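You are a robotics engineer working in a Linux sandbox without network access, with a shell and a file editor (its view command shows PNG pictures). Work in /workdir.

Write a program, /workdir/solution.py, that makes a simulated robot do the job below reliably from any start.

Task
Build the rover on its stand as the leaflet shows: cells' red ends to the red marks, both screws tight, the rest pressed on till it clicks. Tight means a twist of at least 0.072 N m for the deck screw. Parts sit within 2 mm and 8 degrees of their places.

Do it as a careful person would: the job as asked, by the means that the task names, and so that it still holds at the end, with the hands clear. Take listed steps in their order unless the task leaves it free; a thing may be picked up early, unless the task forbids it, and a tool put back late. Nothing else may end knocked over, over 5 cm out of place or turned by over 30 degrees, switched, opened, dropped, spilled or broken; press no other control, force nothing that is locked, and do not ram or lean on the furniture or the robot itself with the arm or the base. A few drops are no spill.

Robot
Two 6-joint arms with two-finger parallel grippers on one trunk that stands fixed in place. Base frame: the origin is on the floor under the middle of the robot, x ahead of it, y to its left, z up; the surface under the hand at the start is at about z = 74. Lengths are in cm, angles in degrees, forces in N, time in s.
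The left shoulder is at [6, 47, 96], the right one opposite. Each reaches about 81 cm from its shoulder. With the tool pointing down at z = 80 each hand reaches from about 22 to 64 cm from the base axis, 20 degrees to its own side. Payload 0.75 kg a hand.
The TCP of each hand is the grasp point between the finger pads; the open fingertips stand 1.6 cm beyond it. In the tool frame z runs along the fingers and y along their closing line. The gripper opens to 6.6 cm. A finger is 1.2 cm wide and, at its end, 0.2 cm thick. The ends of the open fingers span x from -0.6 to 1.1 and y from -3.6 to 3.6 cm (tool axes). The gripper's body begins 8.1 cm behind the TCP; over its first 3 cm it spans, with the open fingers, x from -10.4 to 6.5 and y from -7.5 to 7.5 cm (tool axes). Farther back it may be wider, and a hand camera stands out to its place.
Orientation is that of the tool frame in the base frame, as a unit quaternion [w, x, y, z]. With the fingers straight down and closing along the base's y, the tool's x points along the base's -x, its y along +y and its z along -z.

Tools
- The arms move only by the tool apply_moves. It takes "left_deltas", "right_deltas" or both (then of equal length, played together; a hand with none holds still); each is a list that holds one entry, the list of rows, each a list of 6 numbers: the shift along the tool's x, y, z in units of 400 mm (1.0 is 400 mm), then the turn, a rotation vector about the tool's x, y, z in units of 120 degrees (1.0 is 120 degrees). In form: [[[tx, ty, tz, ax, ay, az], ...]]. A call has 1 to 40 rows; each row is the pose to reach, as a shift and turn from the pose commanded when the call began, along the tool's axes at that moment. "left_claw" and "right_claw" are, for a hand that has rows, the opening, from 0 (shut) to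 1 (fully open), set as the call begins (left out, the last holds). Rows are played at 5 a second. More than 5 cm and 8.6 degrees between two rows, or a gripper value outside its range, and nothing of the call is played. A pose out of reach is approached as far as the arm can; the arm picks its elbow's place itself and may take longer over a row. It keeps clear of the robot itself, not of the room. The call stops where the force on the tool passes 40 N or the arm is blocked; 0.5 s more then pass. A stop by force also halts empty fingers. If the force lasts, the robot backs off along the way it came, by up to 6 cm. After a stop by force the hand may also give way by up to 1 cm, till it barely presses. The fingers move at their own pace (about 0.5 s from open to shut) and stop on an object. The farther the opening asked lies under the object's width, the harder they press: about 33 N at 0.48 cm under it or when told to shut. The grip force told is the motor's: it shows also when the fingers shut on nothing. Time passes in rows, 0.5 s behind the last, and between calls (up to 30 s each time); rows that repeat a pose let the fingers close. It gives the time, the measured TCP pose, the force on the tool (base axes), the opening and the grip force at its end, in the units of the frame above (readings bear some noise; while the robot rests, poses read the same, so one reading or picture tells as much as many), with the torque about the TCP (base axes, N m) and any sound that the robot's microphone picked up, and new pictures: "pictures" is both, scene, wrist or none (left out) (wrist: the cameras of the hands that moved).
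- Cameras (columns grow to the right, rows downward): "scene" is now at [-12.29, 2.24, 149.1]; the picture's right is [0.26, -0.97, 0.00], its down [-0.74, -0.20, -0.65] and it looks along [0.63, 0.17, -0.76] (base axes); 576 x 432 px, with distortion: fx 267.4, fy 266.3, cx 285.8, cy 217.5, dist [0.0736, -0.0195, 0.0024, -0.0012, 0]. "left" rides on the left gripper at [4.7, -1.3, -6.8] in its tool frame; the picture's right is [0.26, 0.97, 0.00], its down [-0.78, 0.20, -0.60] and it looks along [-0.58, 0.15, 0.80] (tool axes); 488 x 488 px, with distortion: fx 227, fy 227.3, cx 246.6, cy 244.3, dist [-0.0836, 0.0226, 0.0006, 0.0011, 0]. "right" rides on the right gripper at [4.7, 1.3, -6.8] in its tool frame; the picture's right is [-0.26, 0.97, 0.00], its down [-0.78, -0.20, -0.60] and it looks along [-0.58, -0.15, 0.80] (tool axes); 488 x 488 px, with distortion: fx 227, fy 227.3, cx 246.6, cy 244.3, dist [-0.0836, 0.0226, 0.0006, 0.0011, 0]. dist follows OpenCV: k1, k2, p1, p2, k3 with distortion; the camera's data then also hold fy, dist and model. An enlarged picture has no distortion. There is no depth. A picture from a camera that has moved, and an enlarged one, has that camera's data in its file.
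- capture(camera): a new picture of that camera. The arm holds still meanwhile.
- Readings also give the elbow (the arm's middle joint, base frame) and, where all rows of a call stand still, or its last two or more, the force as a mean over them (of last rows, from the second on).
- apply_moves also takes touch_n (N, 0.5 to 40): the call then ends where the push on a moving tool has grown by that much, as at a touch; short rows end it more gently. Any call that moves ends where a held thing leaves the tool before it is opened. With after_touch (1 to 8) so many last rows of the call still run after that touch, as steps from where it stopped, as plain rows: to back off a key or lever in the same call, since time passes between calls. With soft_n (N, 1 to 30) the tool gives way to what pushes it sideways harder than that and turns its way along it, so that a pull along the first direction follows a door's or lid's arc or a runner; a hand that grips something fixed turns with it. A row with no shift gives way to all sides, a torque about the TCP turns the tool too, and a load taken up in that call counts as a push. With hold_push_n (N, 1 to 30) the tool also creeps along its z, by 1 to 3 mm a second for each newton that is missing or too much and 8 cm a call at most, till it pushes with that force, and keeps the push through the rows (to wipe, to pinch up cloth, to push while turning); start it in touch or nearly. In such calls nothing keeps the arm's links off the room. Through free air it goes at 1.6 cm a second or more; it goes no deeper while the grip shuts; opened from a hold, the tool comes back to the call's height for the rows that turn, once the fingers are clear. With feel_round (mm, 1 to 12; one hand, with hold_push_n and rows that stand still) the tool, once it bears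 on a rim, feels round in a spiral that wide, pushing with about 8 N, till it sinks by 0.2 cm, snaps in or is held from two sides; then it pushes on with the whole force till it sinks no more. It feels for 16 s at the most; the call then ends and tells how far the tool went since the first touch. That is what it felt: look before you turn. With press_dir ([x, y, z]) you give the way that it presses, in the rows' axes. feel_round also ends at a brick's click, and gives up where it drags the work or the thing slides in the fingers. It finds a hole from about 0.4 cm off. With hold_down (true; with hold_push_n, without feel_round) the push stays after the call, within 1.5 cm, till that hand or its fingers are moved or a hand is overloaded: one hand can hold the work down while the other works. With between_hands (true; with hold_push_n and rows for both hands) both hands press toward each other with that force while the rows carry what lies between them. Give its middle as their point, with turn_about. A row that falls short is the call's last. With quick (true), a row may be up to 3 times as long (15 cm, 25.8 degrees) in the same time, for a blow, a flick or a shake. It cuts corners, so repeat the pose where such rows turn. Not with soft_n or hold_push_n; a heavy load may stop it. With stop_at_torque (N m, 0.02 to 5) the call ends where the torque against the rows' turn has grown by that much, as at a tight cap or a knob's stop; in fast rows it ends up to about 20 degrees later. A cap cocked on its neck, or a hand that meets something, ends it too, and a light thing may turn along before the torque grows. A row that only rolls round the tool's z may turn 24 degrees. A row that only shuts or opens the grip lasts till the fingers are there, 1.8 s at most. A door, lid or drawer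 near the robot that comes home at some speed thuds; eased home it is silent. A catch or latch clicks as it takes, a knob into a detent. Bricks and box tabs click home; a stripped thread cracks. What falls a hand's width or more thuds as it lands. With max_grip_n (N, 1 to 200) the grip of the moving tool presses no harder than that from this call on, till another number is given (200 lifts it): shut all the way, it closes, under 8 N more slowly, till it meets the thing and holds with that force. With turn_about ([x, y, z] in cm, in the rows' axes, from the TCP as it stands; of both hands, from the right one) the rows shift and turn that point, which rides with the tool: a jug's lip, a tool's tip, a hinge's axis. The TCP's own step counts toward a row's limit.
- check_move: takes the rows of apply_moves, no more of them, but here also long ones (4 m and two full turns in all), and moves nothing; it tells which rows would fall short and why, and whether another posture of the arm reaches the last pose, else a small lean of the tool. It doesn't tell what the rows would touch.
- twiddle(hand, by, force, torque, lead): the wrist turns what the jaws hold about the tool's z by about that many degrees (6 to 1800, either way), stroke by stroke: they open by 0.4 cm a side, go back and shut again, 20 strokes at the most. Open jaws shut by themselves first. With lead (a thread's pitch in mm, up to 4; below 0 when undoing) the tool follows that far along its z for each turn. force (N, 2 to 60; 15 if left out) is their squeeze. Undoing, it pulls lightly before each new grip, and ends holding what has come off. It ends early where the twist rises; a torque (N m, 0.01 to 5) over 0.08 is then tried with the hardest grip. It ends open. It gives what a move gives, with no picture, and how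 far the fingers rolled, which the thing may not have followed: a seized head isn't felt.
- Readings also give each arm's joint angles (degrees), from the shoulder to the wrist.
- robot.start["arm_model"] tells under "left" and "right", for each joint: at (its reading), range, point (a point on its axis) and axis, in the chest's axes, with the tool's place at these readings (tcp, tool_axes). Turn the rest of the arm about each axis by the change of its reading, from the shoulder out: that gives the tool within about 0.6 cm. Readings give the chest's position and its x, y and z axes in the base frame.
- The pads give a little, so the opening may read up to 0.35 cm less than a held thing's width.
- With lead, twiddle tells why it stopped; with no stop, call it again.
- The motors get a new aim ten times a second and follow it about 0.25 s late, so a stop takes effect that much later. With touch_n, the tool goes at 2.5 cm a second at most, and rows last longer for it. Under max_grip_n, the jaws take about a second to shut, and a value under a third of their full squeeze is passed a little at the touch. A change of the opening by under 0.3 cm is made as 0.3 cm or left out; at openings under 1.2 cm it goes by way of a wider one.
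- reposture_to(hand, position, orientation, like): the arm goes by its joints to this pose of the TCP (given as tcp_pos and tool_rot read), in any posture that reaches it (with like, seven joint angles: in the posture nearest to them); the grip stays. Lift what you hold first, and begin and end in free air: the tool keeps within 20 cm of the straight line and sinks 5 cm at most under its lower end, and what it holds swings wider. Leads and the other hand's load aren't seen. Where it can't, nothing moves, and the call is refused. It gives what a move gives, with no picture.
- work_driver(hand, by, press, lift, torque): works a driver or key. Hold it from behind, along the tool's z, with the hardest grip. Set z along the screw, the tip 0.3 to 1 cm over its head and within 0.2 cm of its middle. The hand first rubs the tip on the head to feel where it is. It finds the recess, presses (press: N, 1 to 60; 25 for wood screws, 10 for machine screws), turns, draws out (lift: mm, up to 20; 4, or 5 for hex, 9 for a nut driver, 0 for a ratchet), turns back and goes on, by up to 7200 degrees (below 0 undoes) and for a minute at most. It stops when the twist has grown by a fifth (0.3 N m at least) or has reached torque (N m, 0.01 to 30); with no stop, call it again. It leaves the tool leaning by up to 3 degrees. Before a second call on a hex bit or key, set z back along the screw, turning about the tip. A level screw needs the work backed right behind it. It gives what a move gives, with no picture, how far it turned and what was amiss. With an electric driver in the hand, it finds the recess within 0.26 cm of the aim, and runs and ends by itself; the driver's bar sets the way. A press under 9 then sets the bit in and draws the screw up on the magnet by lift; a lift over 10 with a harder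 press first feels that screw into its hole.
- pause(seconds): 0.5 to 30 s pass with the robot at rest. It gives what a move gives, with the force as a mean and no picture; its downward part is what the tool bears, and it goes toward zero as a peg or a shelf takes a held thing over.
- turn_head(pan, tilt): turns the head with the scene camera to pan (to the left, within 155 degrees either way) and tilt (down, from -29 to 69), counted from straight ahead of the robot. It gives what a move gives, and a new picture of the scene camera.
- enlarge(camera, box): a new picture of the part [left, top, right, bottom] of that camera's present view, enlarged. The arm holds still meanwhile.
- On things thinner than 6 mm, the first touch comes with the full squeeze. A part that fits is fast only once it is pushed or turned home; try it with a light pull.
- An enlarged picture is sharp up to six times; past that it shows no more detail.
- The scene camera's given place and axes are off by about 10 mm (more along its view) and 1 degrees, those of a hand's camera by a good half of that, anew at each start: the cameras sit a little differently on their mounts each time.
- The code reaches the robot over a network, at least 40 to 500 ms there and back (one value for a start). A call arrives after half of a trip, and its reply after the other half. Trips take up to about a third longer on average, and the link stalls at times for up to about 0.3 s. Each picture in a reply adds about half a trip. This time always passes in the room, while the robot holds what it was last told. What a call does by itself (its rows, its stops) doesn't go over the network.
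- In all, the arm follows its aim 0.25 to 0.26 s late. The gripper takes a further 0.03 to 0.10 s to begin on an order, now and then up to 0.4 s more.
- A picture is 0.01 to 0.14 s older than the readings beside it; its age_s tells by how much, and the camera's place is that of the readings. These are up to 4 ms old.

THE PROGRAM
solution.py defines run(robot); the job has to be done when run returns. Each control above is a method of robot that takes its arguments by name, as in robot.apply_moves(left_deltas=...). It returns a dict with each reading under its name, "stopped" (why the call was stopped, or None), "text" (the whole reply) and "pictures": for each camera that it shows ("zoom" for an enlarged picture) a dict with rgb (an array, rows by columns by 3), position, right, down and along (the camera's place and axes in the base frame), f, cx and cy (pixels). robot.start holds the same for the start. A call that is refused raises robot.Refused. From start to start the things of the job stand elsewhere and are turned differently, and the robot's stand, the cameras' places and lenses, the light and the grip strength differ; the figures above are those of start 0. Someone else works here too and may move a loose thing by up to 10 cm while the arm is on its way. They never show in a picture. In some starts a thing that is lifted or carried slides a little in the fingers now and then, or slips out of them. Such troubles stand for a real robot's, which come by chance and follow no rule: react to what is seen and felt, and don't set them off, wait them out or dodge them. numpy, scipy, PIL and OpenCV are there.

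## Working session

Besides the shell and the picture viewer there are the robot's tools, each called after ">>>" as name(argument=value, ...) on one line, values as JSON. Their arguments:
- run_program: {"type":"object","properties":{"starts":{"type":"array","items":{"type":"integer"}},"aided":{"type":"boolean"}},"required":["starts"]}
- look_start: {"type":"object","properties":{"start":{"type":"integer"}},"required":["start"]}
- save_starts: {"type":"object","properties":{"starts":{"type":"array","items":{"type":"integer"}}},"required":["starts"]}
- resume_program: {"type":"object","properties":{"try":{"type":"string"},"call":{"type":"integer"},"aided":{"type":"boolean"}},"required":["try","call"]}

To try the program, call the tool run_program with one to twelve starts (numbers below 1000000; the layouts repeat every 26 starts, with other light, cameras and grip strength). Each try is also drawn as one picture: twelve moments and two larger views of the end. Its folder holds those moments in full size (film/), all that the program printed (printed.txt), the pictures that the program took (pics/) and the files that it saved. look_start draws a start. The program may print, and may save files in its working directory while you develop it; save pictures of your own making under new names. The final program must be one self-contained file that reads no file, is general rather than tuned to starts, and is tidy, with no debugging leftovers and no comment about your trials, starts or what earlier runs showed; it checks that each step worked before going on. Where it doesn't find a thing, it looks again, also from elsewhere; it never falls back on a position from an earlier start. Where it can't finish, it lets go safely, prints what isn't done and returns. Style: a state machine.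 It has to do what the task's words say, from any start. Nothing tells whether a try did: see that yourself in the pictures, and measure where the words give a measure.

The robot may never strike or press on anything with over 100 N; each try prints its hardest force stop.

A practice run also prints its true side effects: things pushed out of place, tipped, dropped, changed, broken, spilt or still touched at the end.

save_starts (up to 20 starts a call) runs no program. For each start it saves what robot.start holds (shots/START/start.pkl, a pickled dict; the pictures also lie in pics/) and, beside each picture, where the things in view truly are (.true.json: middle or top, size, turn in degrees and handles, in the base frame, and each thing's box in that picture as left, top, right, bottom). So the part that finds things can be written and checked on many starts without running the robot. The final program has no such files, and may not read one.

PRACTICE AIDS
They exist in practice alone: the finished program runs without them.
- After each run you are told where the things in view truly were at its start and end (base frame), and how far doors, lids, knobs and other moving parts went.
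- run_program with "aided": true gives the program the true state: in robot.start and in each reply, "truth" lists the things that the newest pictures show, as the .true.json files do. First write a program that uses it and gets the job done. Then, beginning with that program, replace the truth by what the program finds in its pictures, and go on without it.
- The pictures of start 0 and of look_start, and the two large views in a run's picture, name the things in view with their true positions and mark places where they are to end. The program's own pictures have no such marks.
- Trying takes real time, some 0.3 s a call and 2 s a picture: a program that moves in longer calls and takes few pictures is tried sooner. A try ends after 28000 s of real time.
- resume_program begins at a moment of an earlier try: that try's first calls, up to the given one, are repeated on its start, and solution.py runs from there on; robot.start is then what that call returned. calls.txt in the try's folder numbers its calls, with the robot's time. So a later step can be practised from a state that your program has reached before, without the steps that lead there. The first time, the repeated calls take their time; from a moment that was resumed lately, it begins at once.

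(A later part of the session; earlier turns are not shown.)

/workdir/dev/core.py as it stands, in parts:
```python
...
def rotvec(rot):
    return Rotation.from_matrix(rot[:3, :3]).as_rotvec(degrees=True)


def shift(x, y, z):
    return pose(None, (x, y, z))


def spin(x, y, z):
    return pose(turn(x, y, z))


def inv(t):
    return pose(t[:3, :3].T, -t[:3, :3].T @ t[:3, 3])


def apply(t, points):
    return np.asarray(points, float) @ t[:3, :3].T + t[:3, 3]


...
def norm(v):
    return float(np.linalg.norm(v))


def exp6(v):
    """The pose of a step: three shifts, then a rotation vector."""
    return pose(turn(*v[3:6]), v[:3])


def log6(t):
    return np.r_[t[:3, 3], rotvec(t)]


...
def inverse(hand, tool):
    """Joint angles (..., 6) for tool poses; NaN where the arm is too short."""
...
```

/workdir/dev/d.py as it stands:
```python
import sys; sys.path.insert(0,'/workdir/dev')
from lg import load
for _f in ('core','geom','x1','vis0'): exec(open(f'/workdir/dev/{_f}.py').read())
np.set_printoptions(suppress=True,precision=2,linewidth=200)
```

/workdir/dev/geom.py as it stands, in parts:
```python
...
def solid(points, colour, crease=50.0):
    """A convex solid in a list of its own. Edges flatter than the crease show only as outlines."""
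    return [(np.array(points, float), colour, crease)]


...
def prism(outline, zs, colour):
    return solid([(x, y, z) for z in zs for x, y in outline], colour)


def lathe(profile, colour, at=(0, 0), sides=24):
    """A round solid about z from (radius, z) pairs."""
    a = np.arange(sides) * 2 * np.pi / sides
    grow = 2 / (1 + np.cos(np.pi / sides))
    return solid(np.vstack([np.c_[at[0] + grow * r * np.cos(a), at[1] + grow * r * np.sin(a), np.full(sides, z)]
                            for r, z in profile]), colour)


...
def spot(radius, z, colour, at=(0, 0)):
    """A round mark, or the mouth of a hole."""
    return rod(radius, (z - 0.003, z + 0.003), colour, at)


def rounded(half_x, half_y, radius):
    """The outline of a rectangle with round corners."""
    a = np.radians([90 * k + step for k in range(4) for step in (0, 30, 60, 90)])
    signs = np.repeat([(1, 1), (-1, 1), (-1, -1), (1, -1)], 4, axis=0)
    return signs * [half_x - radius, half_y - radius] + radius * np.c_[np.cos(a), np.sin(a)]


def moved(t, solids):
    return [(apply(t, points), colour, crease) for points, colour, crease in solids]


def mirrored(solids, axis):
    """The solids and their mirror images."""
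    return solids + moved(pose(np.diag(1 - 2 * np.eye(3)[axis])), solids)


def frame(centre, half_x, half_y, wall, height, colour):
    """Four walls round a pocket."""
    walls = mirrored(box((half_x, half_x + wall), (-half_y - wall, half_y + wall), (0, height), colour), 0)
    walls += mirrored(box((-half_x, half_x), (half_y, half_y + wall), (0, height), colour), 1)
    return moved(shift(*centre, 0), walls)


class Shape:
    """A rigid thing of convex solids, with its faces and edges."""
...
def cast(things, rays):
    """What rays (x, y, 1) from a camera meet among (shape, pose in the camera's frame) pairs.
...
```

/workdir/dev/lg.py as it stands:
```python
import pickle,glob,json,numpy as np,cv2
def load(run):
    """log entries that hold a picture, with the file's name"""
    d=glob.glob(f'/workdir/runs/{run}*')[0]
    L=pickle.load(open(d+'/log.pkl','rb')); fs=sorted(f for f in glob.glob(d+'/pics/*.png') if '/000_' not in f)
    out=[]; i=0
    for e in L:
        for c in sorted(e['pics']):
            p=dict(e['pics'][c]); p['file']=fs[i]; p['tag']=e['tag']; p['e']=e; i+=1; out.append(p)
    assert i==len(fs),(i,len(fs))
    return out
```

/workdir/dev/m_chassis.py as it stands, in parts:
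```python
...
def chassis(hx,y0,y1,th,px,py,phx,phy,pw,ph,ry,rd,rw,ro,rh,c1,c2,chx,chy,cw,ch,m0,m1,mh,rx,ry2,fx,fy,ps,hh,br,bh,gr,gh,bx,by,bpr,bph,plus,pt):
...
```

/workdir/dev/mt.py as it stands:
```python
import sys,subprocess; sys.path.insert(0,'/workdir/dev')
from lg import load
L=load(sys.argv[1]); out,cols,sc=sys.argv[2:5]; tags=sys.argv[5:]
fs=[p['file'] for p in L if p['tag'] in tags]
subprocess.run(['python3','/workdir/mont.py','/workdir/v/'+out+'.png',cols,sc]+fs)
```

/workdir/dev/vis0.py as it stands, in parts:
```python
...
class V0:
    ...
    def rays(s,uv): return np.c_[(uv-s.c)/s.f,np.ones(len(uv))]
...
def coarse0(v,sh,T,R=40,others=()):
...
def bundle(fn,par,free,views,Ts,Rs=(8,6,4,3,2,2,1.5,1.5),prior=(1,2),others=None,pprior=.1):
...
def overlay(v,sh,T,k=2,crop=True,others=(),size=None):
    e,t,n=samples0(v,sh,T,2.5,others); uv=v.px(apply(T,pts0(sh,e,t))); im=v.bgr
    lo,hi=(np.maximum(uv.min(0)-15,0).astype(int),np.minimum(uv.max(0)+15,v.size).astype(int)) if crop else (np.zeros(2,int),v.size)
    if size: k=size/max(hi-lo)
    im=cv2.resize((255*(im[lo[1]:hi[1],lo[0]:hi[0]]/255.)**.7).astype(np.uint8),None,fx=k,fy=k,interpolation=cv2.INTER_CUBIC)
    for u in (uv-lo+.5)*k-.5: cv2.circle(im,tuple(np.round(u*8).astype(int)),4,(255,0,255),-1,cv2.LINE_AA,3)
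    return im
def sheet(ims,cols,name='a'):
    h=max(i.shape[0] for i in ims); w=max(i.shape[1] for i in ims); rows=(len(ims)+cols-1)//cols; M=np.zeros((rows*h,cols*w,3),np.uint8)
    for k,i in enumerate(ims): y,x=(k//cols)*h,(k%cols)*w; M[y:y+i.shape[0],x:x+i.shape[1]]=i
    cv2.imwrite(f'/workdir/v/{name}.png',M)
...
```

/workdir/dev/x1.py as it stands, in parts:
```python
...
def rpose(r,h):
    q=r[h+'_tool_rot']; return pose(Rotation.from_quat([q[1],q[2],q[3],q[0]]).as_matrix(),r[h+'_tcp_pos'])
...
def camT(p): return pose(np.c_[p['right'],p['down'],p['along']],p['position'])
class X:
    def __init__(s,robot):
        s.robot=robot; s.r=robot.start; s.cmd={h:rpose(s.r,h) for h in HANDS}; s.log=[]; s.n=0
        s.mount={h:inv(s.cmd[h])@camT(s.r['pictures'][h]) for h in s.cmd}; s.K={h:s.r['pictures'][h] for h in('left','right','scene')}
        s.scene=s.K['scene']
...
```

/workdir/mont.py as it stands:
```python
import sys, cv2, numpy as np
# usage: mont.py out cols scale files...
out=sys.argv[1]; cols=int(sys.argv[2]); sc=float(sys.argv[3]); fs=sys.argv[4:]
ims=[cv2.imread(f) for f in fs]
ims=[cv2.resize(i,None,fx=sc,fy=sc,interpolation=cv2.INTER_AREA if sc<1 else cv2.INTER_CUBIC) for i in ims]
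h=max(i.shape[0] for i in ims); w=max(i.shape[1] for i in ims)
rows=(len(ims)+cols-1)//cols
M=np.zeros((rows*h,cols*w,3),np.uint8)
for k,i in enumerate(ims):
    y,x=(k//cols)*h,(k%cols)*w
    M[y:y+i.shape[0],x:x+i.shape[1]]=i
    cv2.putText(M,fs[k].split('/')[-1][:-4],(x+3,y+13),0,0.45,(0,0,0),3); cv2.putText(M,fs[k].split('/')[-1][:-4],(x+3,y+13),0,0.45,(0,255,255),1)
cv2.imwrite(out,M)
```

```bash
cd /workdir/dev; python3 mt.py 007 a 4 0.75 finger own; python3 - <<'EOF' | grep -v -e '^$' -e inl
exec(open('m_chassis.py').read().split("if __name__")[0])
par,_=pickle.load(open('chassis2.pkl','rb')); sh=Shape(chassis(**par)); W=shift(37.6,13.1,77)@spin(0,0,-91.5)
L=[p for p in load('007') if p['tag']=='step']; M=inv(rpose(L[0]['e']['read'],'left'))@camT(L[0])
for i,p in enumerate(L):
    v=V0(p); T=coarse0(v,sh,inv(v.T)@W,50) if i==0 else inv(v.T)@W
    T=bundle(chassis,par,[],[v],[T],(8,5,3,2,2),(2,5))[1][0]; W=v.T@T
    if i==0: W0=W; c0=p['e']['cmd']['left']
    true=W0@inv(T)@inv(M); rd=rpose(p['e']['read'],'left'); cm=p['e']['cmd']['left']
    print(i,'cmd',(cm[:3,3]-c0[:3,3])*10,'read',(rd[:3,3]-c0[:3,3])*10,'true-read',(true[:3,3]-rd[:3,3])*10,rotvec(true[:3,:3]@rd[:3,:3].T),'dq',(inverse('left',rd)-inverse('left',cm)).round(1),p['e']['read']['left_wrist_force'])
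EOF
```

```text
0 cmd [0. 0. 0.] read [-4.2  2.3  1.3] true-read [-0.   -0.01 -0.01] [-0.  0. -0.] dq [ 0.2 -0.6  0.7 -0.1  0.4  0.4] [-7.0, 6.8, 0.9]
1 cmd [1. 0. 0.] read [-2.1  1.   1.3] true-read [-0.29  0.38  0.05] [-0.05  0.07  0.01] dq [ 0.3 -0.4  0.4 -0.2  0.4  0.5] [-8.1, 7.2, 0.7]
2 cmd [ 2. -0.  0.] read [ 0.2 -0.1  1.5] true-read [-0.82  0.3   0.55] [0.08 0.02 0.02] dq [ 0.2 -0.3  0.2 -0.1  0.2  0.4] [-7.9, 8.1, -1.5]
3 cmd [3. 0. 0.] read [ 0.8 -0.6  1.5] true-read [-0.72  0.25  0.3 ] [0.08 0.01 0.02] dq [ 0.3 -0.3  0.2 -0.1  0.2  0.5] [-7.8, 7.9, -0.5]
4 cmd [ 4. -0.  0.] read [2.6 0.  2. ] true-read [-1.03  0.25  0.6 ] [ 0.06 -0.01  0.02] dq [ 0.2 -0.3  0.1 -0.1  0.2  0.3] [-8.5, 7.9, -0.9]
5 cmd [5. 0. 0.] read [3.2 0.3 2.4] true-read [-0.95  0.14  0.24] [ 0.04 -0.03  0.02] dq [ 0.2 -0.4  0.2 -0.1  0.2  0.3] [-7.9, 7.6, 0.0]
6 cmd [ 6. -0.  0.] read [ 4.6 -0.2  1.4] true-read [-0.66  0.26  0.54] [0.08 0.02 0.01] dq [ 0.2 -0.2  0.1 -0.1  0.2  0.4] [-8.1, 8.3, -0.8]
7 cmd [7. 0. 0.] read [ 5.  -0.4  1.6] true-read [-0.73  0.27  0.54] [ 0.07 -0.02  0.02] dq [ 0.3 -0.3  0.2 -0.1  0.2  0.4] [-6.9, 7.2, -1.1]
8 cmd [ 6. -0.  0.] read [ 5.3 -0.3  1.8] true-read [-0.74  0.18  0.39] [ 0.05 -0.04  0.01] dq [ 0.1 -0.2 -0.1 -0.1  0.3  0.3] [-2.0, 2.4, 0.7]
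9 cmd [5. 0. 0.] read [ 5.4 -0.3  1.7] true-read [-0.78  0.23  0.41] [ 0.05 -0.03  0.01] dq [ 0.  -0.  -0.3 -0.1  0.4  0.2] [-0.7, 0.5, 3.0]
10 cmd [ 4. -0.  0.] read [ 5.4 -0.2  1.5] true-read [-0.88  0.23  0.38] [ 0.08 -0.02  0.01] dq [-0.1  0.1 -0.5 -0.1  0.4  0.1] [2.8, -1.9, 2.8]
11 cmd [3. 0. 0.] read [ 4.7 -0.7  1.2] true-read [-0.93  0.47  0.3 ] [ 0.02  0.06 -0.03] dq [-0.   0.3 -0.7 -0.2  0.5  0.2] [4.1, -4.0, 2.5]
12 cmd [ 2. -0.  0.] read [ 4.4 -0.5  0.8] true-read [-0.91  0.43  0.38] [ 0.06  0.08 -0.04] dq [-0.1  0.3 -0.8 -0.2  0.5  0.1] [4.3, -3.4, 1.8]
13 cmd [1. 0. 0.] read [ 3.1  0.6 -1.2] true-read [-0.99  0.26  0.36] [ 0.02  0.02 -0.04] dq [-0.1  0.5 -0.6 -0.2  0.5  0.1] [4.8, -5.6, 1.9]
14 cmd [ 0. -0.  0.] read [ 1.7  0.8 -2.3] true-read [-0.85  0.46  0.16] [ 0.07 -0.08 -0.04] dq [-0.2  0.6 -0.6 -0.1  0.5 -0. ] [5.8, -4.9, 0.6]
15 cmd [0. 1. 0.] read [ 0.8  1.7 -3.7] true-read [-0.75  0.28  0.36] [ 0.07  0.05 -0.05] dq [-0.   0.7 -0.4 -0.2  0.3  0.2] [5.6, -5.8, 0.8]
16 cmd [-0.  2.  0.] read [ 0.2  2.3 -4.5] true-read [-0.68  0.22  0.55] [ 0.01  0.05 -0.06] dq [ 0.1  0.8 -0.5 -0.3  0.4  0.3] [5.6, -7.2, -0.2]
17 cmd [0. 3. 0.] read [-0.2  2.7 -5. ] true-read [-0.64  0.24  0.47] [ 0.03 -0.01 -0.05] dq [ 0.1  1.  -0.6 -0.2  0.5  0.4] [6.3, -6.8, 0.4]
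18 cmd [0. 4. 0.] read [ 0.   3.1 -5. ] true-read [-0.74  0.29  0.35] [ 0.04  0.02 -0.01] dq [ 0.2  1.1 -0.8 -0.2  0.6  0.4] [5.3, -6.7, -0.3]
19 cmd [0. 5. 0.] read [-0.3  4.5 -6.2] true-read [-0.66  0.4   0.39] [ 0.14  0.04 -0.01] dq [ 0.1  1.2 -0.7 -0.2  0.5  0.3] [6.6, -8.1, 0.1]
20 cmd [0. 6. 0.] read [-0.7  5.5 -6.9] true-read [-0.41  0.32  0.18] [ 0.19  0.1  -0.02] dq [ 0.2  1.2 -0.5 -0.2  0.4  0.4] [7.2, -7.0, -0.2]
21 cmd [0. 7. 0.] read [-0.3  6.9 -7.4] true-read [-0.46  0.23  0.21] [ 0.12  0.09 -0.03] dq [ 0.1  1.3 -0.7 -0.2  0.5  0.4] [7.1, -7.2, 0.2]
22 cmd [0. 6. 0.] read [-0.5  7.2 -7.5] true-read [-0.3   0.11  0.34] [ 0.09 -0.02 -0.02] dq [ 0.   1.2 -0.4 -0.2  0.5  0.2] [3.0, -3.6, -1.8]
23 cmd [0. 5. 0.] read [-0.4  7.2 -7.4] true-read [-0.36  0.08  0.38] [ 0.11  0.08 -0.02] dq [-0.1  1.  -0.2 -0.2  0.3  0.2] [-1.0, -0.4, -3.0]
24 cmd [0. 4. 0.] read [-0.3  7.1 -7.1] true-read [-0.29 -0.02  0.43] [ 0.1   0.05 -0.02] dq [-0.1  0.9 -0.  -0.2  0.2  0.1] [-2.2, 2.7, -3.5]
25 cmd [0. 3. 0.] read [-0.3  6.5 -6.3] true-read [-0.39  0.05  0.24] [ 0.05  0.03 -0.06] dq [-0.2  0.8  0.  -0.2  0.3  0. ] [-4.1, 5.2, -2.7]
26 cmd [0. 2. 0.] read [-1.1  5.5 -6.2] true-read [-0.28 -0.11  0.53] [ 0.15  0.04 -0.05] dq [-0.1  0.6  0.4 -0.2  0.1  0.1] [-3.2, 4.1, -1.5]
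27 cmd [0. 1. 0.] read [-0.9  4.7 -5.4] true-read [-0.37  0.    0.47] [ 0.08 -0.02 -0.04] dq [-0.2  0.5  0.3 -0.2  0.2  0. ] [-4.5, 6.3, -3.2]
28 cmd [0. 0. 0.] read [-0.3  3.7 -4.5] true-read [-0.65  0.1   0.45] [ 0.02 -0.01 -0.04] dq [-0.2  0.4  0.2 -0.2  0.2  0. ] [-6.2, 7.2, -2.1]
29 cmd [0. 0. 1.] read [-0.8  3.2 -4. ] true-read [-0.66  0.15  0.38] [ 0.05  0.03 -0.04] dq [-0.1  0.5  0.3 -0.2  0.1  0.1] [-3.9, 4.9, -1.8]
30 cmd [0. 0. 2.] read [-0.7  3.  -3.6] true-read [-0.62  0.08  0.39] [ 0.04  0.01 -0.05] dq [-0.1  0.5  0.2 -0.2  0.1  0.1] [-4.3, 5.4, -1.8]
31 cmd [0. 0. 3.] read [-1.   3.1 -3.3] true-read [-0.52  0.15  0.55] [ 0.1   0.1  -0.06] dq [-0.1  0.6  0.4 -0.2 -0.1  0.1] [-5.3, 5.9, -2.0]
32 cmd [0. 0. 4.] read [-0.8  2.8 -2.9] true-read [-0.62  0.2   0.56] [ 0.08  0.06 -0.08] dq [-0.1  0.7  0.3 -0.2 -0.1  0.1] [-4.6, 5.6, -2.1]
33 cmd [0. 0. 5.] read [-1.2  3.  -2.5] true-read [-0.38  0.08  0.42] [ 0.15  0.1  -0.08] dq [-0.1  0.6  0.5 -0.2 -0.3  0.2] [-1.8, 2.6, -2.5]
34 cmd [0. 0. 6.] read [-1.3  3.1 -2.1] true-read [-0.42  0.04  0.43] [ 0.16  0.04 -0.08] dq [-0.1  0.7  0.5 -0.2 -0.2  0.1] [-3.9, 4.4, -2.7]
35 cmd [0. 0. 7.] read [-1.5  3.2 -1.6] true-read [-0.5   0.12  0.41] [-0.05 -0.01 -0.09] dq [-0.   0.9  0.2 -0.3  0.1  0.2] [-2.8, 3.5, -2.7]
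36 cmd [0. 0. 6.] read [-1.3  2.9 -1.1] true-read [-0.5   0.13  0.31] [-0.05  0.07 -0.09] dq [ 0.   0.8  0.1 -0.3  0.2  0.3] [-1.8, 2.0, -2.1]
37 cmd [0. 0. 5.] read [-1.2  2.6 -1. ] true-read [-0.49  0.2   0.54] [ 0.16  0.04 -0.08] dq [-0.   0.6  0.2 -0.2  0.2  0.1] [-2.2, 1.9, -0.6]
38 cmd [0. 0. 4.] read [-0.9  2.2 -0.8] true-read [-0.5   0.17  0.46] [ 0.05 -0.05  0.01] dq [-0.   0.6 -0.  -0.2  0.4  0. ] [2.0, -1.4, -0.2]
39 cmd [0. 0. 3.] read [-0.5  1.5 -0.6] true-read [-0.55  0.4   0.28] [-0.04 -0.08  0.01] dq [ 0.   0.6 -0.2 -0.2  0.5  0.1] [0.1, -0.4, 0.2]
40 cmd [0. 0. 2.] read [-0.1  1.1 -0.6] true-read [-0.76  0.52  0.25] [0.09 0.03 0.01] dq [ 0.   0.4 -0.2 -0.2  0.4  0.1] [1.0, -1.0, 1.5]
41 cmd [0. 0. 1.] read [ 0.4  0.7 -0.8] true-read [-0.79  0.39  0.34] [-0.03  0.08  0.01] dq [ 0.   0.4 -0.2 -0.3  0.3  0.2] [5.2, -4.0, 1.8]
42 cmd [0. 0. 0.] read [ 0.3  0.8 -0.9] true-read [-0.78  0.37  0.29] [-0.    0.11  0.01] dq [ 0.   0.3 -0.3 -0.3  0.4  0.2] [2.5, -1.9, 1.8]
43 cmd [0. 0. 0.] read [ 0.1  0.9 -1.2] true-read [-0.76  0.37  0.37] [0.02 0.12 0.  ] dq [ 0.   0.2 -0.2 -0.3  0.3  0.2] [1.5, -1.9, 0.4]
44 cmd [0. 0. 0.] read [ 0.   1.  -1.3] true-read [-0.8   0.36  0.3 ] [ 0.03  0.12 -0.  ] dq [ 0.   0.2 -0.1 -0.3  0.3  0.2] [1.2, -1.4, 1.4]
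45 cmd [0. 0. 0.] read [-0.1  0.8 -1.6] true-read [-0.75  0.59  0.48] [ 0.04  0.15 -0.01] dq [ 0.1  0.3 -0.1 -0.3  0.3  0.2] [1.2, -0.2, 0.6]
```

View /workdir/v/a.png

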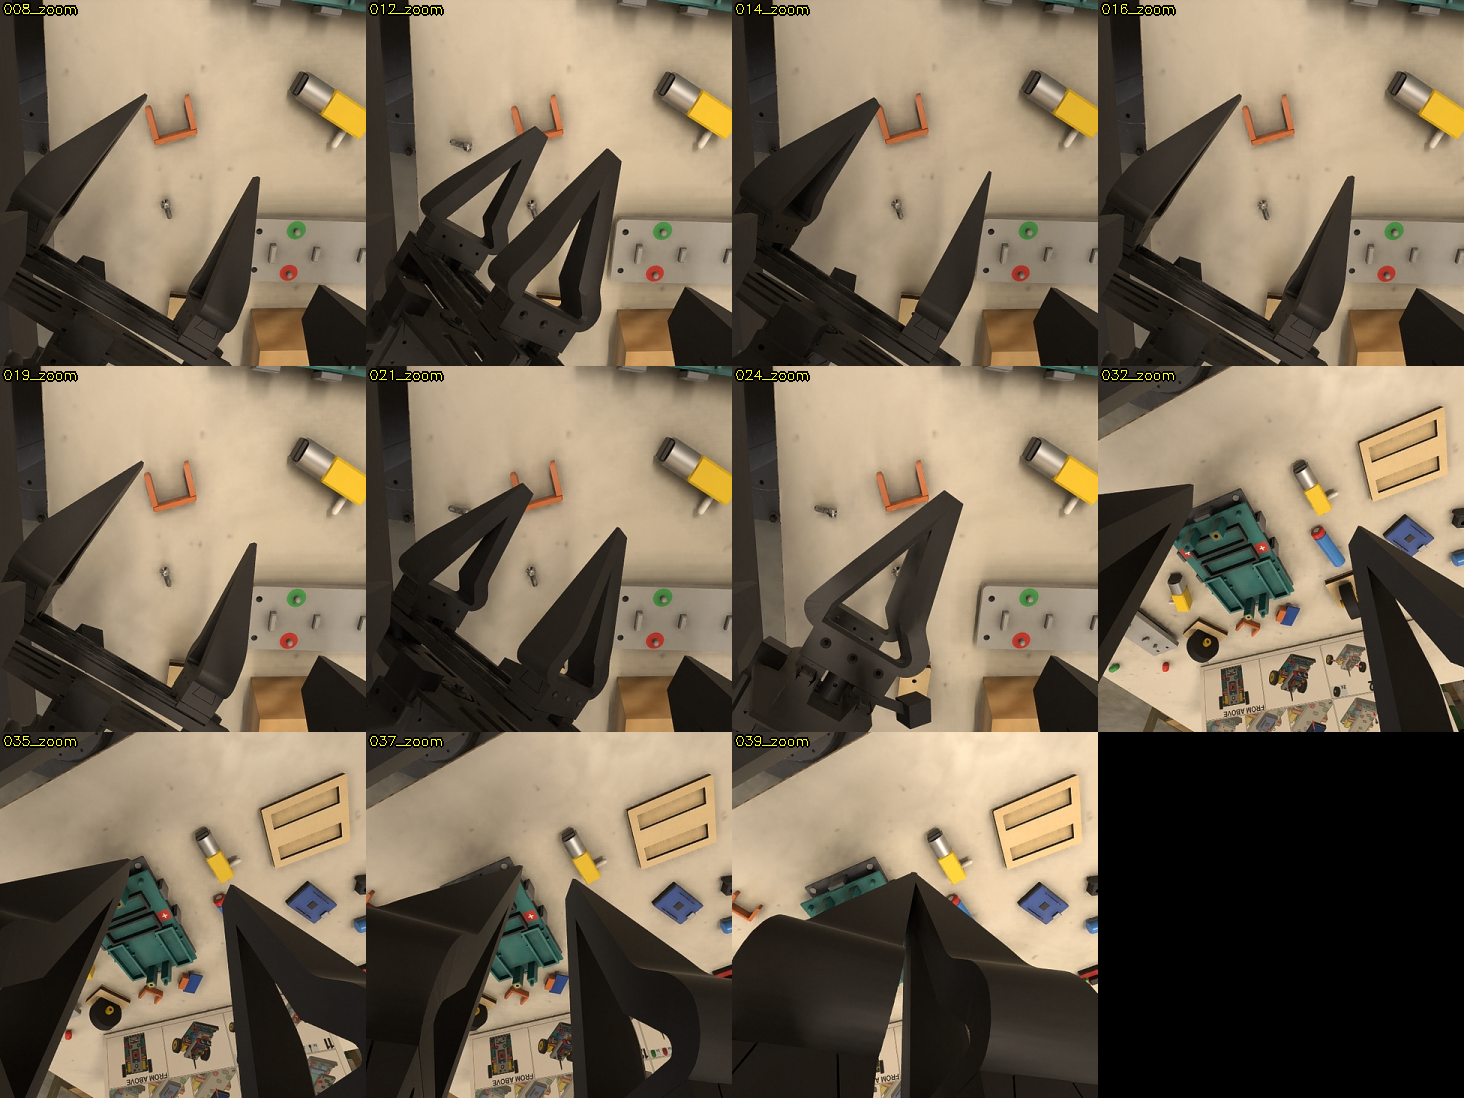

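```bash
cd /workdir/dev; cat > m_finger.py <<'EOF'
exec(open('d.py').read())
def fingers(w,xa,xb,zt,tt,sa,sb,si,so):
    L=5.
    pts=[(x,y,zt) for x in(xa,xb) for y in(w/2,w/2+tt)]+[(x,y,zt-L) for x in(xa-sa*L,xb+sb*L) for y in(w/2+si*L,w/2+tt+so*L)]
    return mirrored(solid(pts,'black'),1)
par=dict(xa=-.35,xb=.85,zt=1.6,tt=.2,sa=.3,sb=.3,si=.04,so=.36)
L=load('007'); F=[V0(p) for p in L if p['tag']=='finger']; O=[V0(p) for p in L if p['tag']=='own']
sh=Shape(fingers(6.6,**par))
Ts=[coarse0(v,sh,inv(v.T)@rpose(v.p['e']['read'],'right'),70) for v in F]
par6,Ts=bundle(fingers,dict(par,w=6.6),['xb','tt','sa','sb','si','so'],F,Ts,(12,10,8,6,4,3,3,2,2),(1,2))
ims=[overlay(v,Shape(fingers(**par6)),T,size=400) for v,T in zip(F,Ts)]
for v in O:
    w=v.p['e']['read']['left_gripper_width']; p=dict(par6,w=w); sh=Shape(fingers(**p)); T0=inv(v.T)@rpose(v.p['e']['read'],'left')
    T=coarse0(v,sh,T0,30); p,(T,)=bundle(fingers,p,[],[v],[T],(20,15,12,10,8,6,4,3,2,2),(.5,.5)); print(w,log6(inv(T0)@T))
    ims.append(overlay(v,sh,T,size=400,crop=False))
sheet([ims[i] for i in(0,1,5,6,7,8,9,10)],4)
EOF
python3 m_finger.py | grep -v '^$'
```

```text
inl [0.51, 0.48, 0.52, 0.52, 0.48, 0.43, 0.59] rms 0.24
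xb=0.887?, tt=0.199, sa=0.296, sb=0.200, si=0.034, so=0.419
inl [0.49] rms 0.31
6.6 [-0.14 -0.26 -0.16  1.25 -1.1   1.19]
inl [0.35] rms 0.43
4.0 [-0.01 -0.3  -0.46  0.91 -2.44  1.61]
inl [0.4] rms 0.35
2.0 [ 0.14 -0.49 -0.42  1.65 -0.83  3.75]
inl [0.37] rms 0.3
0.0 [-0.18 -0.27 -0.08  0.53 -0.93  2.56]
```

View /workdir/v/a.png

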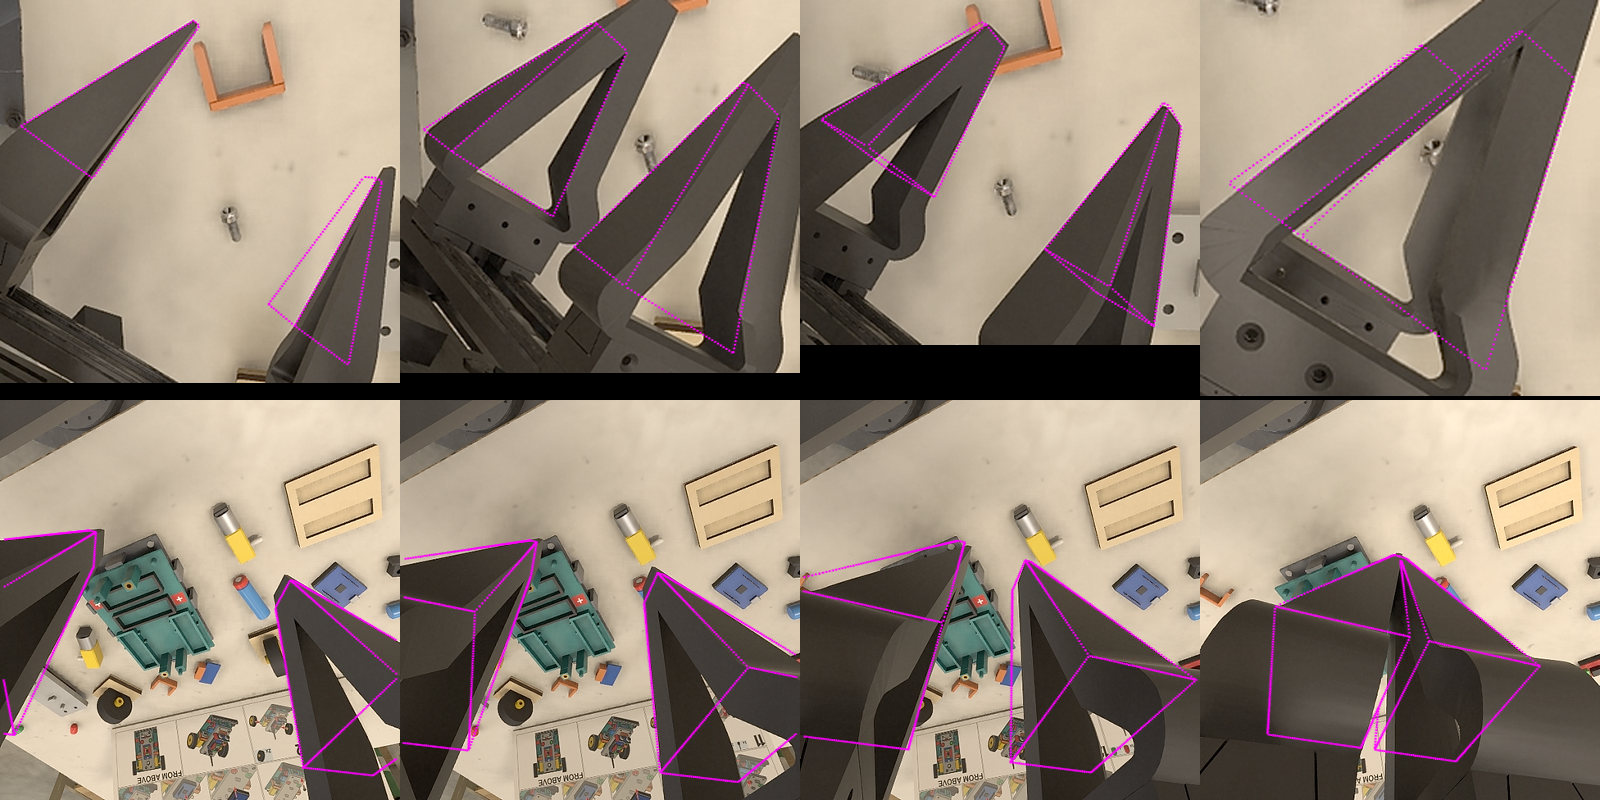

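```bash
cd /workdir/dev; cat > m_finger.py <<'EOF'
exec(open('d.py').read())
import scipy.optimize as so
def fingers(w,xa,xb,zt,tt,sa,sb,si,so,oa,ob,L=4.5):
    pts=[(x,y,zt) for x in(xa,xb) for y in(w/2,w/2+tt)]+[(x,w/2+si*L,zt-L) for x in(xa-sa*L,xb+sb*L)]+[(x,w/2+tt+so*L,zt-L) for x in(xa-oa*L,xb+ob*L)]
    return np.array(pts)
par=dict(xa=-.5,xb=.95,zt=1.6,tt=.2,sa=.27,sb=.27,si=.04,so=.4,oa=.27,ob=.27)
L=load('007'); F=[V0(p) for p in L if p['tag']=='finger']; O=[V0(p) for p in L if p['tag']=='own']
for v in F+O:
    g=cv2.GaussianBlur(v.bgr.max(2).astype(np.float32),(0,0),.6); m=(g<125).astype(np.uint8)
    m=cv2.morphologyEx(m,cv2.MORPH_OPEN,np.ones((3,3))); cs,_=cv2.findContours(m,cv2.RETR_EXTERNAL,cv2.CHAIN_APPROX_NONE); m[:]=0
    cv2.drawContours(m,[c for c in cs if len(c)>300],-1,1,-1)
    v.sd=np.where(m>0,.5-ndimage.distance_transform_edt(m),ndimage.distance_transform_edt(1-m)-.5)
free=[k for k in par if k not in('zt','xa')]
def outline(v,T,w,p):
    out=[]
    for sg in(1,-1):
        pts=fingers(w,**p)*[1,sg,1]; h=ConvexHull(v.px(apply(T,pts))).vertices
        for a,b in zip(h,np.roll(h,1)):
            if a<4 or b<4: out+=[(sg,a,b,t) for t in np.linspace(.05,.95,6 if max(a,b)<4 else 16)]
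    return np.array(out)
def proj(v,T,w,p,S):
    pts=fingers(w,**p); a,b=pts[S[:,1].astype(int)],pts[S[:,2].astype(int)]; P=a+(b-a)*S[:,3:]; P[:,1]*=S[:,0]; return v.px(apply(T,P))
T0=[inv(v.T)@rpose(v.p['e']['read'],'right') for v in F]+[inv(O[0].T)@rpose(O[0].p['e']['read'],'left')]
ws=[6.6]*7+[6.6,3.96,1.98,0]; gi=list(range(7))+[7]*4
x=np.r_[[par[k] for k in free],np.zeros(48+6)]; x0=x.copy()
def un(x):
    p=dict(par,**dict(zip(free,x))); d=x[len(free):].reshape(9,6); C=apply(T0[0],[0,0,0])
    return p,[shift(*C)@exp6(d[8])@shift(*-C)@T0[i]@exp6(d[i]) for i in range(7)]+[T0[7]@exp6(d[7])]
for sc in(15,8,4,2,1,1):
    p,Ts=un(x); S=[outline(v,Ts[g],w,p) for v,g,w in zip(F+O,gi,ws)]
    def res(x):
        p,Ts=un(x); r=[]
        for v,g,w,s in zip(F+O,gi,ws,S):
            uv=proj(v,Ts[g],w,p,s); r.append(ndimage.map_coordinates(v.sd,uv.T[::-1],order=1,mode='nearest')*((uv>0)&(uv<488)).all(1))
        r=np.concatenate(r); r=np.sign(r)*sc*np.sqrt(np.log1p((r/sc)**2))
        return np.r_[r,(x-x0)/np.r_[np.full(len(free),.1),np.tile([.1,.1,.1,1,1,1],7),[.3]*3,[.5]*3,[1]*3,[2]*3]]
    x=so.least_squares(res,x,max_nfev=25,diff_step=None).x
p,Ts=un(x); print({k:round(float(v),3) for k,v in p.items()}); print(x[len(free):].reshape(9,6))
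ims=[]
for v,g,w in zip(F+O,gi,ws):
    sh=Shape(mirrored(solid(fingers(w,**p),'black',30),1)); ims.append(overlay(v,sh,Ts[g],size=400,crop=g<7))
sheet([ims[i] for i in(0,1,5,6,7,8,9,10)],4)
EOF
python3 m_finger.py | grep -v '^$'
```

```text
{'xa': -0.5, 'xb': 0.513, 'zt': 1.6, 'tt': 0.129, 'sa': 0.402, 'sb': 0.245, 'si': 0.113, 'so': 0.468, 'oa': 0.343, 'ob': 0.179}
[[ 0.04  0.16 -0.04 -0.01 -0.09 -0.14]
 [ 0.14 -0.05 -0.03 -1.1   0.89  0.45]
 [-0.04  0.04 -0.05  0.14  0.3  -0.64]
 [ 0.    0.15 -0.05 -0.01 -0.08 -0.25]
 [-0.03  0.14 -0.06 -0.14 -0.3  -0.21]
 [ 0.11 -0.03 -0.02 -0.87  1.41  0.39]
 [ 0.25 -0.06  0.24  2.78 -0.59 -0.33]
 [-0.   -0.22  0.62  0.19 -0.5   0.57]
 [-1.09  0.25  1.11 -1.54  2.39  1.29]]
```

View /workdir/v/a.png

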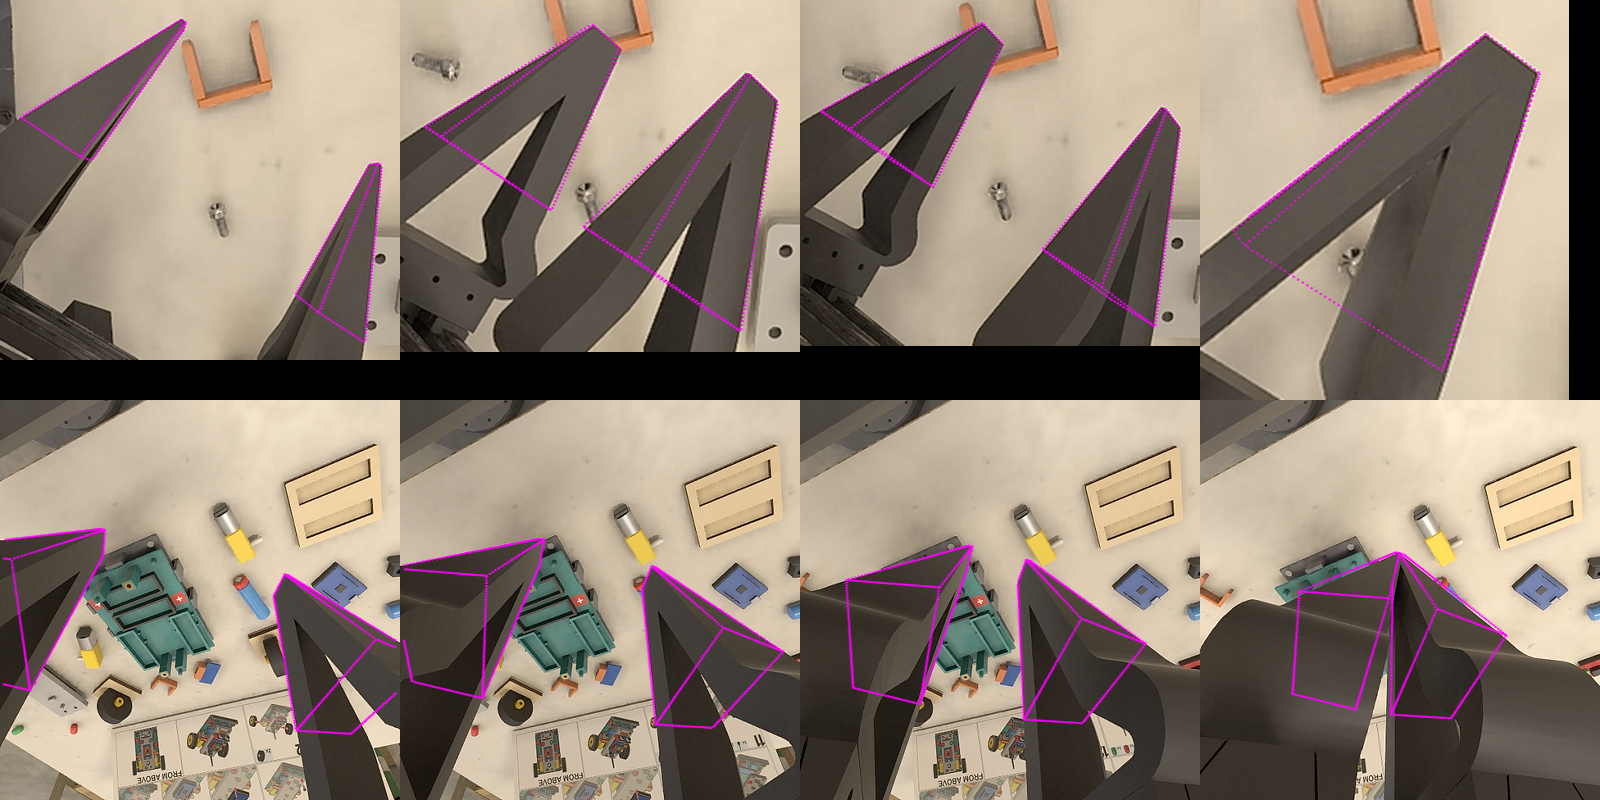

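```bash
cd /workdir/dev; cat > shapes.py <<'EOF'


# ---------------------------------------------------------------- the kit
# The rover's frame: x to the right, y to its rear, z up from the chassis plate's top.
# Each part's frame is parallel to it when the part is fitted (the left motor, wheel and cell are turned).

DECK_TOP = 4.0
SCREW_HOLES = ((-1.8, -6.2), (1.1, 6.7))


def peg(radius, zs, colour, at):
    return lathe([(radius, zs[0]), (radius, zs[1] - 0.12), (radius - 0.1, zs[1])], colour, at, 12)


def chassis_solids():
    side = frame((3.6, 3.975), 0.957, 3.165, 0.305, 0.745, "teal") + peg(0.295, (0, 0.9), "teal", (4.2, -6.4))
    for x, y in itertools.product((2.17, 5.03), (1.42, 2.98)):
        side += box((x - 0.165, x + 0.165), (y - 0.1, y + 0.1), (0, 0.58), "teal")
    out = prism(rounded(5.28, 7.23, 0.15) + [0, 0.01], (-0.25, 0), "teal") + mirrored(side, 0)
    for sign, y in ((-1, -1.0), (1, -4.1)):
        out += frame((0, y), 3.343, 0.946, 0.256, 0.795, "black")
        out += box((sign * 3.7, sign * 5.2), (y - 0.7, y + 0.7), (0, 0.01), "red")
    for x, y in SCREW_HOLES:
        out += mirrored(box((x - 0.545, x + 0.545), (y - 0.545, y + 0.545), (0, 3.2), "teal"), 0)
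        out += spot(0.422, 3.2, "yellow", (x, y)) + spot(0.228, 3.203, "black", (x, y))
        out += peg(0.25, (3.2, 4.0), "teal", (-x, y))
    return out


def motor_solids():
    def can(radius, flat, ys, colour):
        a = np.linspace(-1, 1, 7) * np.arcsin(flat / radius)
        return solid([(radius * np.sin(k), y, s * radius * np.cos(k)) for y in ys for k in a for s in (1, -1)], colour, 30)

    return (box((-0.935, 0.935), (-0.635, 3.08), (-1.125, 1.125), "yellow", 0.155)
            + can(1.12, 0.91, (-2.74, -0.635), "steel") + can(1.02, 0.75, (-3.08, -2.74), "black")
            + moved(shift(0, 1.975, 0) @ TO_X, peg(0.27, (0.935, 2.32), "table", (0, 0))))


def clip_solids():
    leg = solid([(x, s * y, z) for x in (1.29, 1.7) for s in (1, -1) for y, z in ((0.5, 0), (0.6, 0.2), (0.6, 2.28))],
                "orange")
    return box((-1.7, 1.7), (-0.6, 0.6), (2.28, 2.7), "orange", 0.08) + mirrored(leg, 0)


def cell_solids():
    def drum(z0, z1, colour):
        return lathe([(0.805, z0), (0.925, z0 + 0.12), (0.925, z1 - 0.12), (0.805, z1)], colour)

    return moved(TO_X, drum(-3.24, 2.48, "sky") + drum(2.48, 3.24, "red") + spot(0.4, 3.26, "steel"))


def bumper_solids():
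    block = box((3.5, 4.9), (-1.1, 0.7), (0, 1.25), "black", 0.04) + spot(0.32, 1.25, "black", (4.2, 0))
    return box((-5.37, 5.37), (-1.585, -0.96), (0, 1.6), "black", 0.15) + mirrored(block, 0)


def deck_solids():
    out = prism(rounded(2.895, 7.3, 0.42) + [0, 0.3], (-0.8, 0), "grey") + peg(0.25, (0, 0.8), "grey", (0, 4.74))
    for hole in SCREW_HOLES:
        out += mirrored(spot(0.262, 0, "black", hole), 0)
    for x, colour in ((2.0, "red"), (-2.0, "green")):
        out += spot(0.795, 0, colour, (x, -3.1)) + peg(0.24, (0, 0.7), "grey", (x, -3.1))
    for half, y, top in ((0.59, 2.7, 0.6), (0.59, -1.3, 0.6), (0.79, -5.08, 0.7)):
        out += box((-half, half), (y - 0.15, y + 0.15), (0, top), "grey", 0.05)
    return out


def screw_solids():
    return (lathe([(0.45, 0), (0.45, 0.33), (0.38, 0.41)], "steel", sides=16)
            + lathe([(0.15, -1.27), (0.23, -1.17), (0.23, 0)], "steel", sides=12))


def controller_solids():
    return (box((-1.9, 1.9), (-2.8, 2.8), (0, 1.0), "black") + box((-1.87, 1.87), (-2.77, 2.77), (1.0, 1.04), "navy")
            + box((-0.47, 0.47), (2.08, 2.85), (1.04, 1.42), "steel")
            + box((-0.51, 0.51), (-0.6, 0.42), (1.04, 1.17), "black"))


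def shield_solids():
    return (mirrored(box((1.155, 1.7), (-1.71, 1.71), (0, 0.85), "black"), 0)
            + box((-1.7, 1.7), (-1.76, 1.76), (0.85, 0.97), "red")
            + mirrored(box((-1.0, 1.0), (1.0, 1.71), (0.97, 1.7), "green", 0.07), 1)
            + box((-0.7, 0.7), (-0.7, 0.7), (0.97, 1.8), "black", 0.07))


def sonar_solids():
    eye = moved(shift(1.31, 0, 2.12) @ TO_Y, rod(0.8, (-0.73, -0.02), "steel"))
    return (box((-1.39, 1.39), (-0.59, 0.59), (0, 1.05), "orange") + box((-0.85, 0.85), (-0.2, 0.2), (-0.003, 0), "black")
            + box((-2.25, 2.25), (-0.02, 0.29), (1.05, 3.12), "navy") + mirrored(eye, 0))


def dome_solids(colour):
    return lathe([(0.65, 0), (0.65, 1.48), (0.51, 2.0)], colour)


def antenna_solids():
    return (lathe([(0.785, 0), (0.785, 1.6), (0.287, 2.215)], "black")
            + lathe([(0.287, 2.215), (0.216, 5.8), (0.09, 6.0)], "black", sides=12))


def wheel_solids():
    tyre = lathe([(2.43, 0), (2.6, 0.17), (2.6, 1.69), (2.43, 1.86)], "black", sides=40)
    return moved(TO_X, tyre + rod(0.605, (-0.52, 0), "yellow") + spot(0.28, -0.52, "black")
                 + rod(1.79, (1.86, 1.88), "yellow", sides=32) + spot(0.49, 1.88, "grey"))


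SOLIDS = {"chassis": chassis_solids(), "motor": motor_solids(), "clip": clip_solids(), "cell": cell_solids(),
          "bumper": bumper_solids(), "deck": deck_solids(), "screw": screw_solids(),
          "controller": controller_solids(), "shield": shield_solids(), "sonar": sonar_solids(),
          "red dome": dome_solids("red"), "green dome": dome_solids("green"), "antenna": antenna_solids(),
          "wheel": wheel_solids()}
SHAPES = {name: Shape(solids) for name, solids in SOLIDS.items()}
EOF
python3 - <<'EOF'
exec(open('d.py').read()); exec(open('shapes.py').read())
import json
def white(rgb):
    p=rgb.reshape(-1,3)[::7].astype(float)+1; v=p.sum(1); p=p[(v>np.percentile(v,55))&(p.max(1)<250)]
    c=np.log(p[:,[0,2]]/p[:,1:2]); m=np.median(c,0)
    for r in(.1,.05,.03): k=np.linalg.norm(c-m,axis=1)<r; m=c[k].mean(0)
    return np.median(p[k],0)
for s in range(13):
    st=pickle.load(open(f'../shots/{s}/start.pkl','rb')); print(s,[white(st['pictures'][c]['rgb']).astype(int).tolist() for c in('scene','left','right')])
data={}
L=load('006')
for name in 'motor cell wheel sonar controller shield bumper antenna clip deck'.split()+['chassis']:
    par,Ts=pickle.load(open(name.replace('chassis','chassis2')+'.pkl','rb'))
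    ps=[p for p in L if p['tag']==name] if name!='chassis' else [p for p in load('004') if p['tag']=='chassis' and 'dist' not in p]+[p for p in L if p['tag']=='stand']
    for p,T in zip(ps,Ts):
        v=V0(p); g=np.mgrid[0:488:3,0:488:3].reshape(2,-1).T; c=cast([(SHAPES[name],T)],v.rays(g[:,::-1].astype(float)))[2].reshape(163,163)
        ok=ndimage.minimum_filter(c,3)==ndimage.maximum_filter(c,3); im=v.im[::3,::3,::-1]/[205,180,146]
        for k in range(len(COLOURS)): data.setdefault(k,[]).append(im[ok&(c==k)])
for k,d in data.items():
    d=np.vstack(d).astype(np.float32)
    if len(d)<10: continue
    h=cv2.cvtColor(d[None],cv2.COLOR_RGB2HSV)[0]; h[:,0]=(h[:,0]+40)%360-40
    print(COLOURS[k].ljust(7),'hue',np.percentile(h[:,0],[3,50,97]).round(),'sat',np.percentile(h[:,1],[3,20,50,97]),'val',np.percentile(h[:,2],[3,50,80,97]))
EOF
```

```text
0 [[178, 162, 133], [229, 205, 172], [205, 181, 147]]
1 [[180, 164, 135], [167, 156, 127], [171, 154, 123]]
2 [[203, 181, 148], [213, 187, 150], [219, 195, 161]]
3 [[176, 163, 133], [154, 135, 106], [209, 189, 149]]
4 [[158, 141, 112], [154, 147, 120], [136, 126, 100]]
5 [[173, 157, 127], [216, 195, 157], [147, 135, 114]]
6 [[193, 173, 139], [188, 176, 151], [205, 186, 151]]
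7 [[183, 159, 129], [182, 160, 132], [183, 167, 138]]
8 [[133, 133, 114], [144, 131, 105], [150, 140, 115]]
9 [[166, 152, 125], [173, 171, 145], [163, 149, 124]]
10 [[147, 136, 110], [181, 169, 140], [193, 173, 139]]
11 [[181, 160, 132], [231, 199, 163], [177, 167, 142]]
12 [[185, 164, 135], [218, 187, 151], [186, 165, 138]]
table   hue [  9. 214. 278.] sat [0.   0.01 0.03 0.08] val [0.39 0.68 0.88 1.02]
black   hue [ -1. 223. 277.] sat [0.02 0.06 0.1  0.54] val [0.08 0.18 0.29 0.44]
grey    hue [ 54. 219. 226.] sat [0.02 0.07 0.09 0.12] val [0.32 0.7  0.8  0.88]
steel   hue [ 32. 221. 259.] sat [0.01 0.02 0.07 0.2 ] val [0.33 0.52 0.76 1.32]
teal    hue [182. 191. 198.] sat [0.27 0.34 0.43 0.71] val [0.19 0.53 0.67 0.81]
yellow  hue [43. 49. 51.] sat [0.6  0.69 0.78 0.89] val [0.4  0.72 0.96 1.01]
orange  hue [16. 21. 22.] sat [0.38 0.56 0.63 0.75] val [0.28 0.58 0.81 0.96]
red     hue [ -7.   1. 226.] sat [0.09 0.52 0.65 0.78] val [0.3  0.71 0.94 1.17]
green   hue [ 86. 130. 134.] sat [0.43 0.45 0.46 0.57] val [0.2  0.57 0.79 0.84]
sky     hue [215. 217. 220.] sat [0.46 0.62 0.68 0.74] val [0.35 0.8  0.97 1.16]
navy    hue [223. 226. 229.] sat [0.34 0.47 0.63 0.72] val [0.31 0.64 0.76 0.93]
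```

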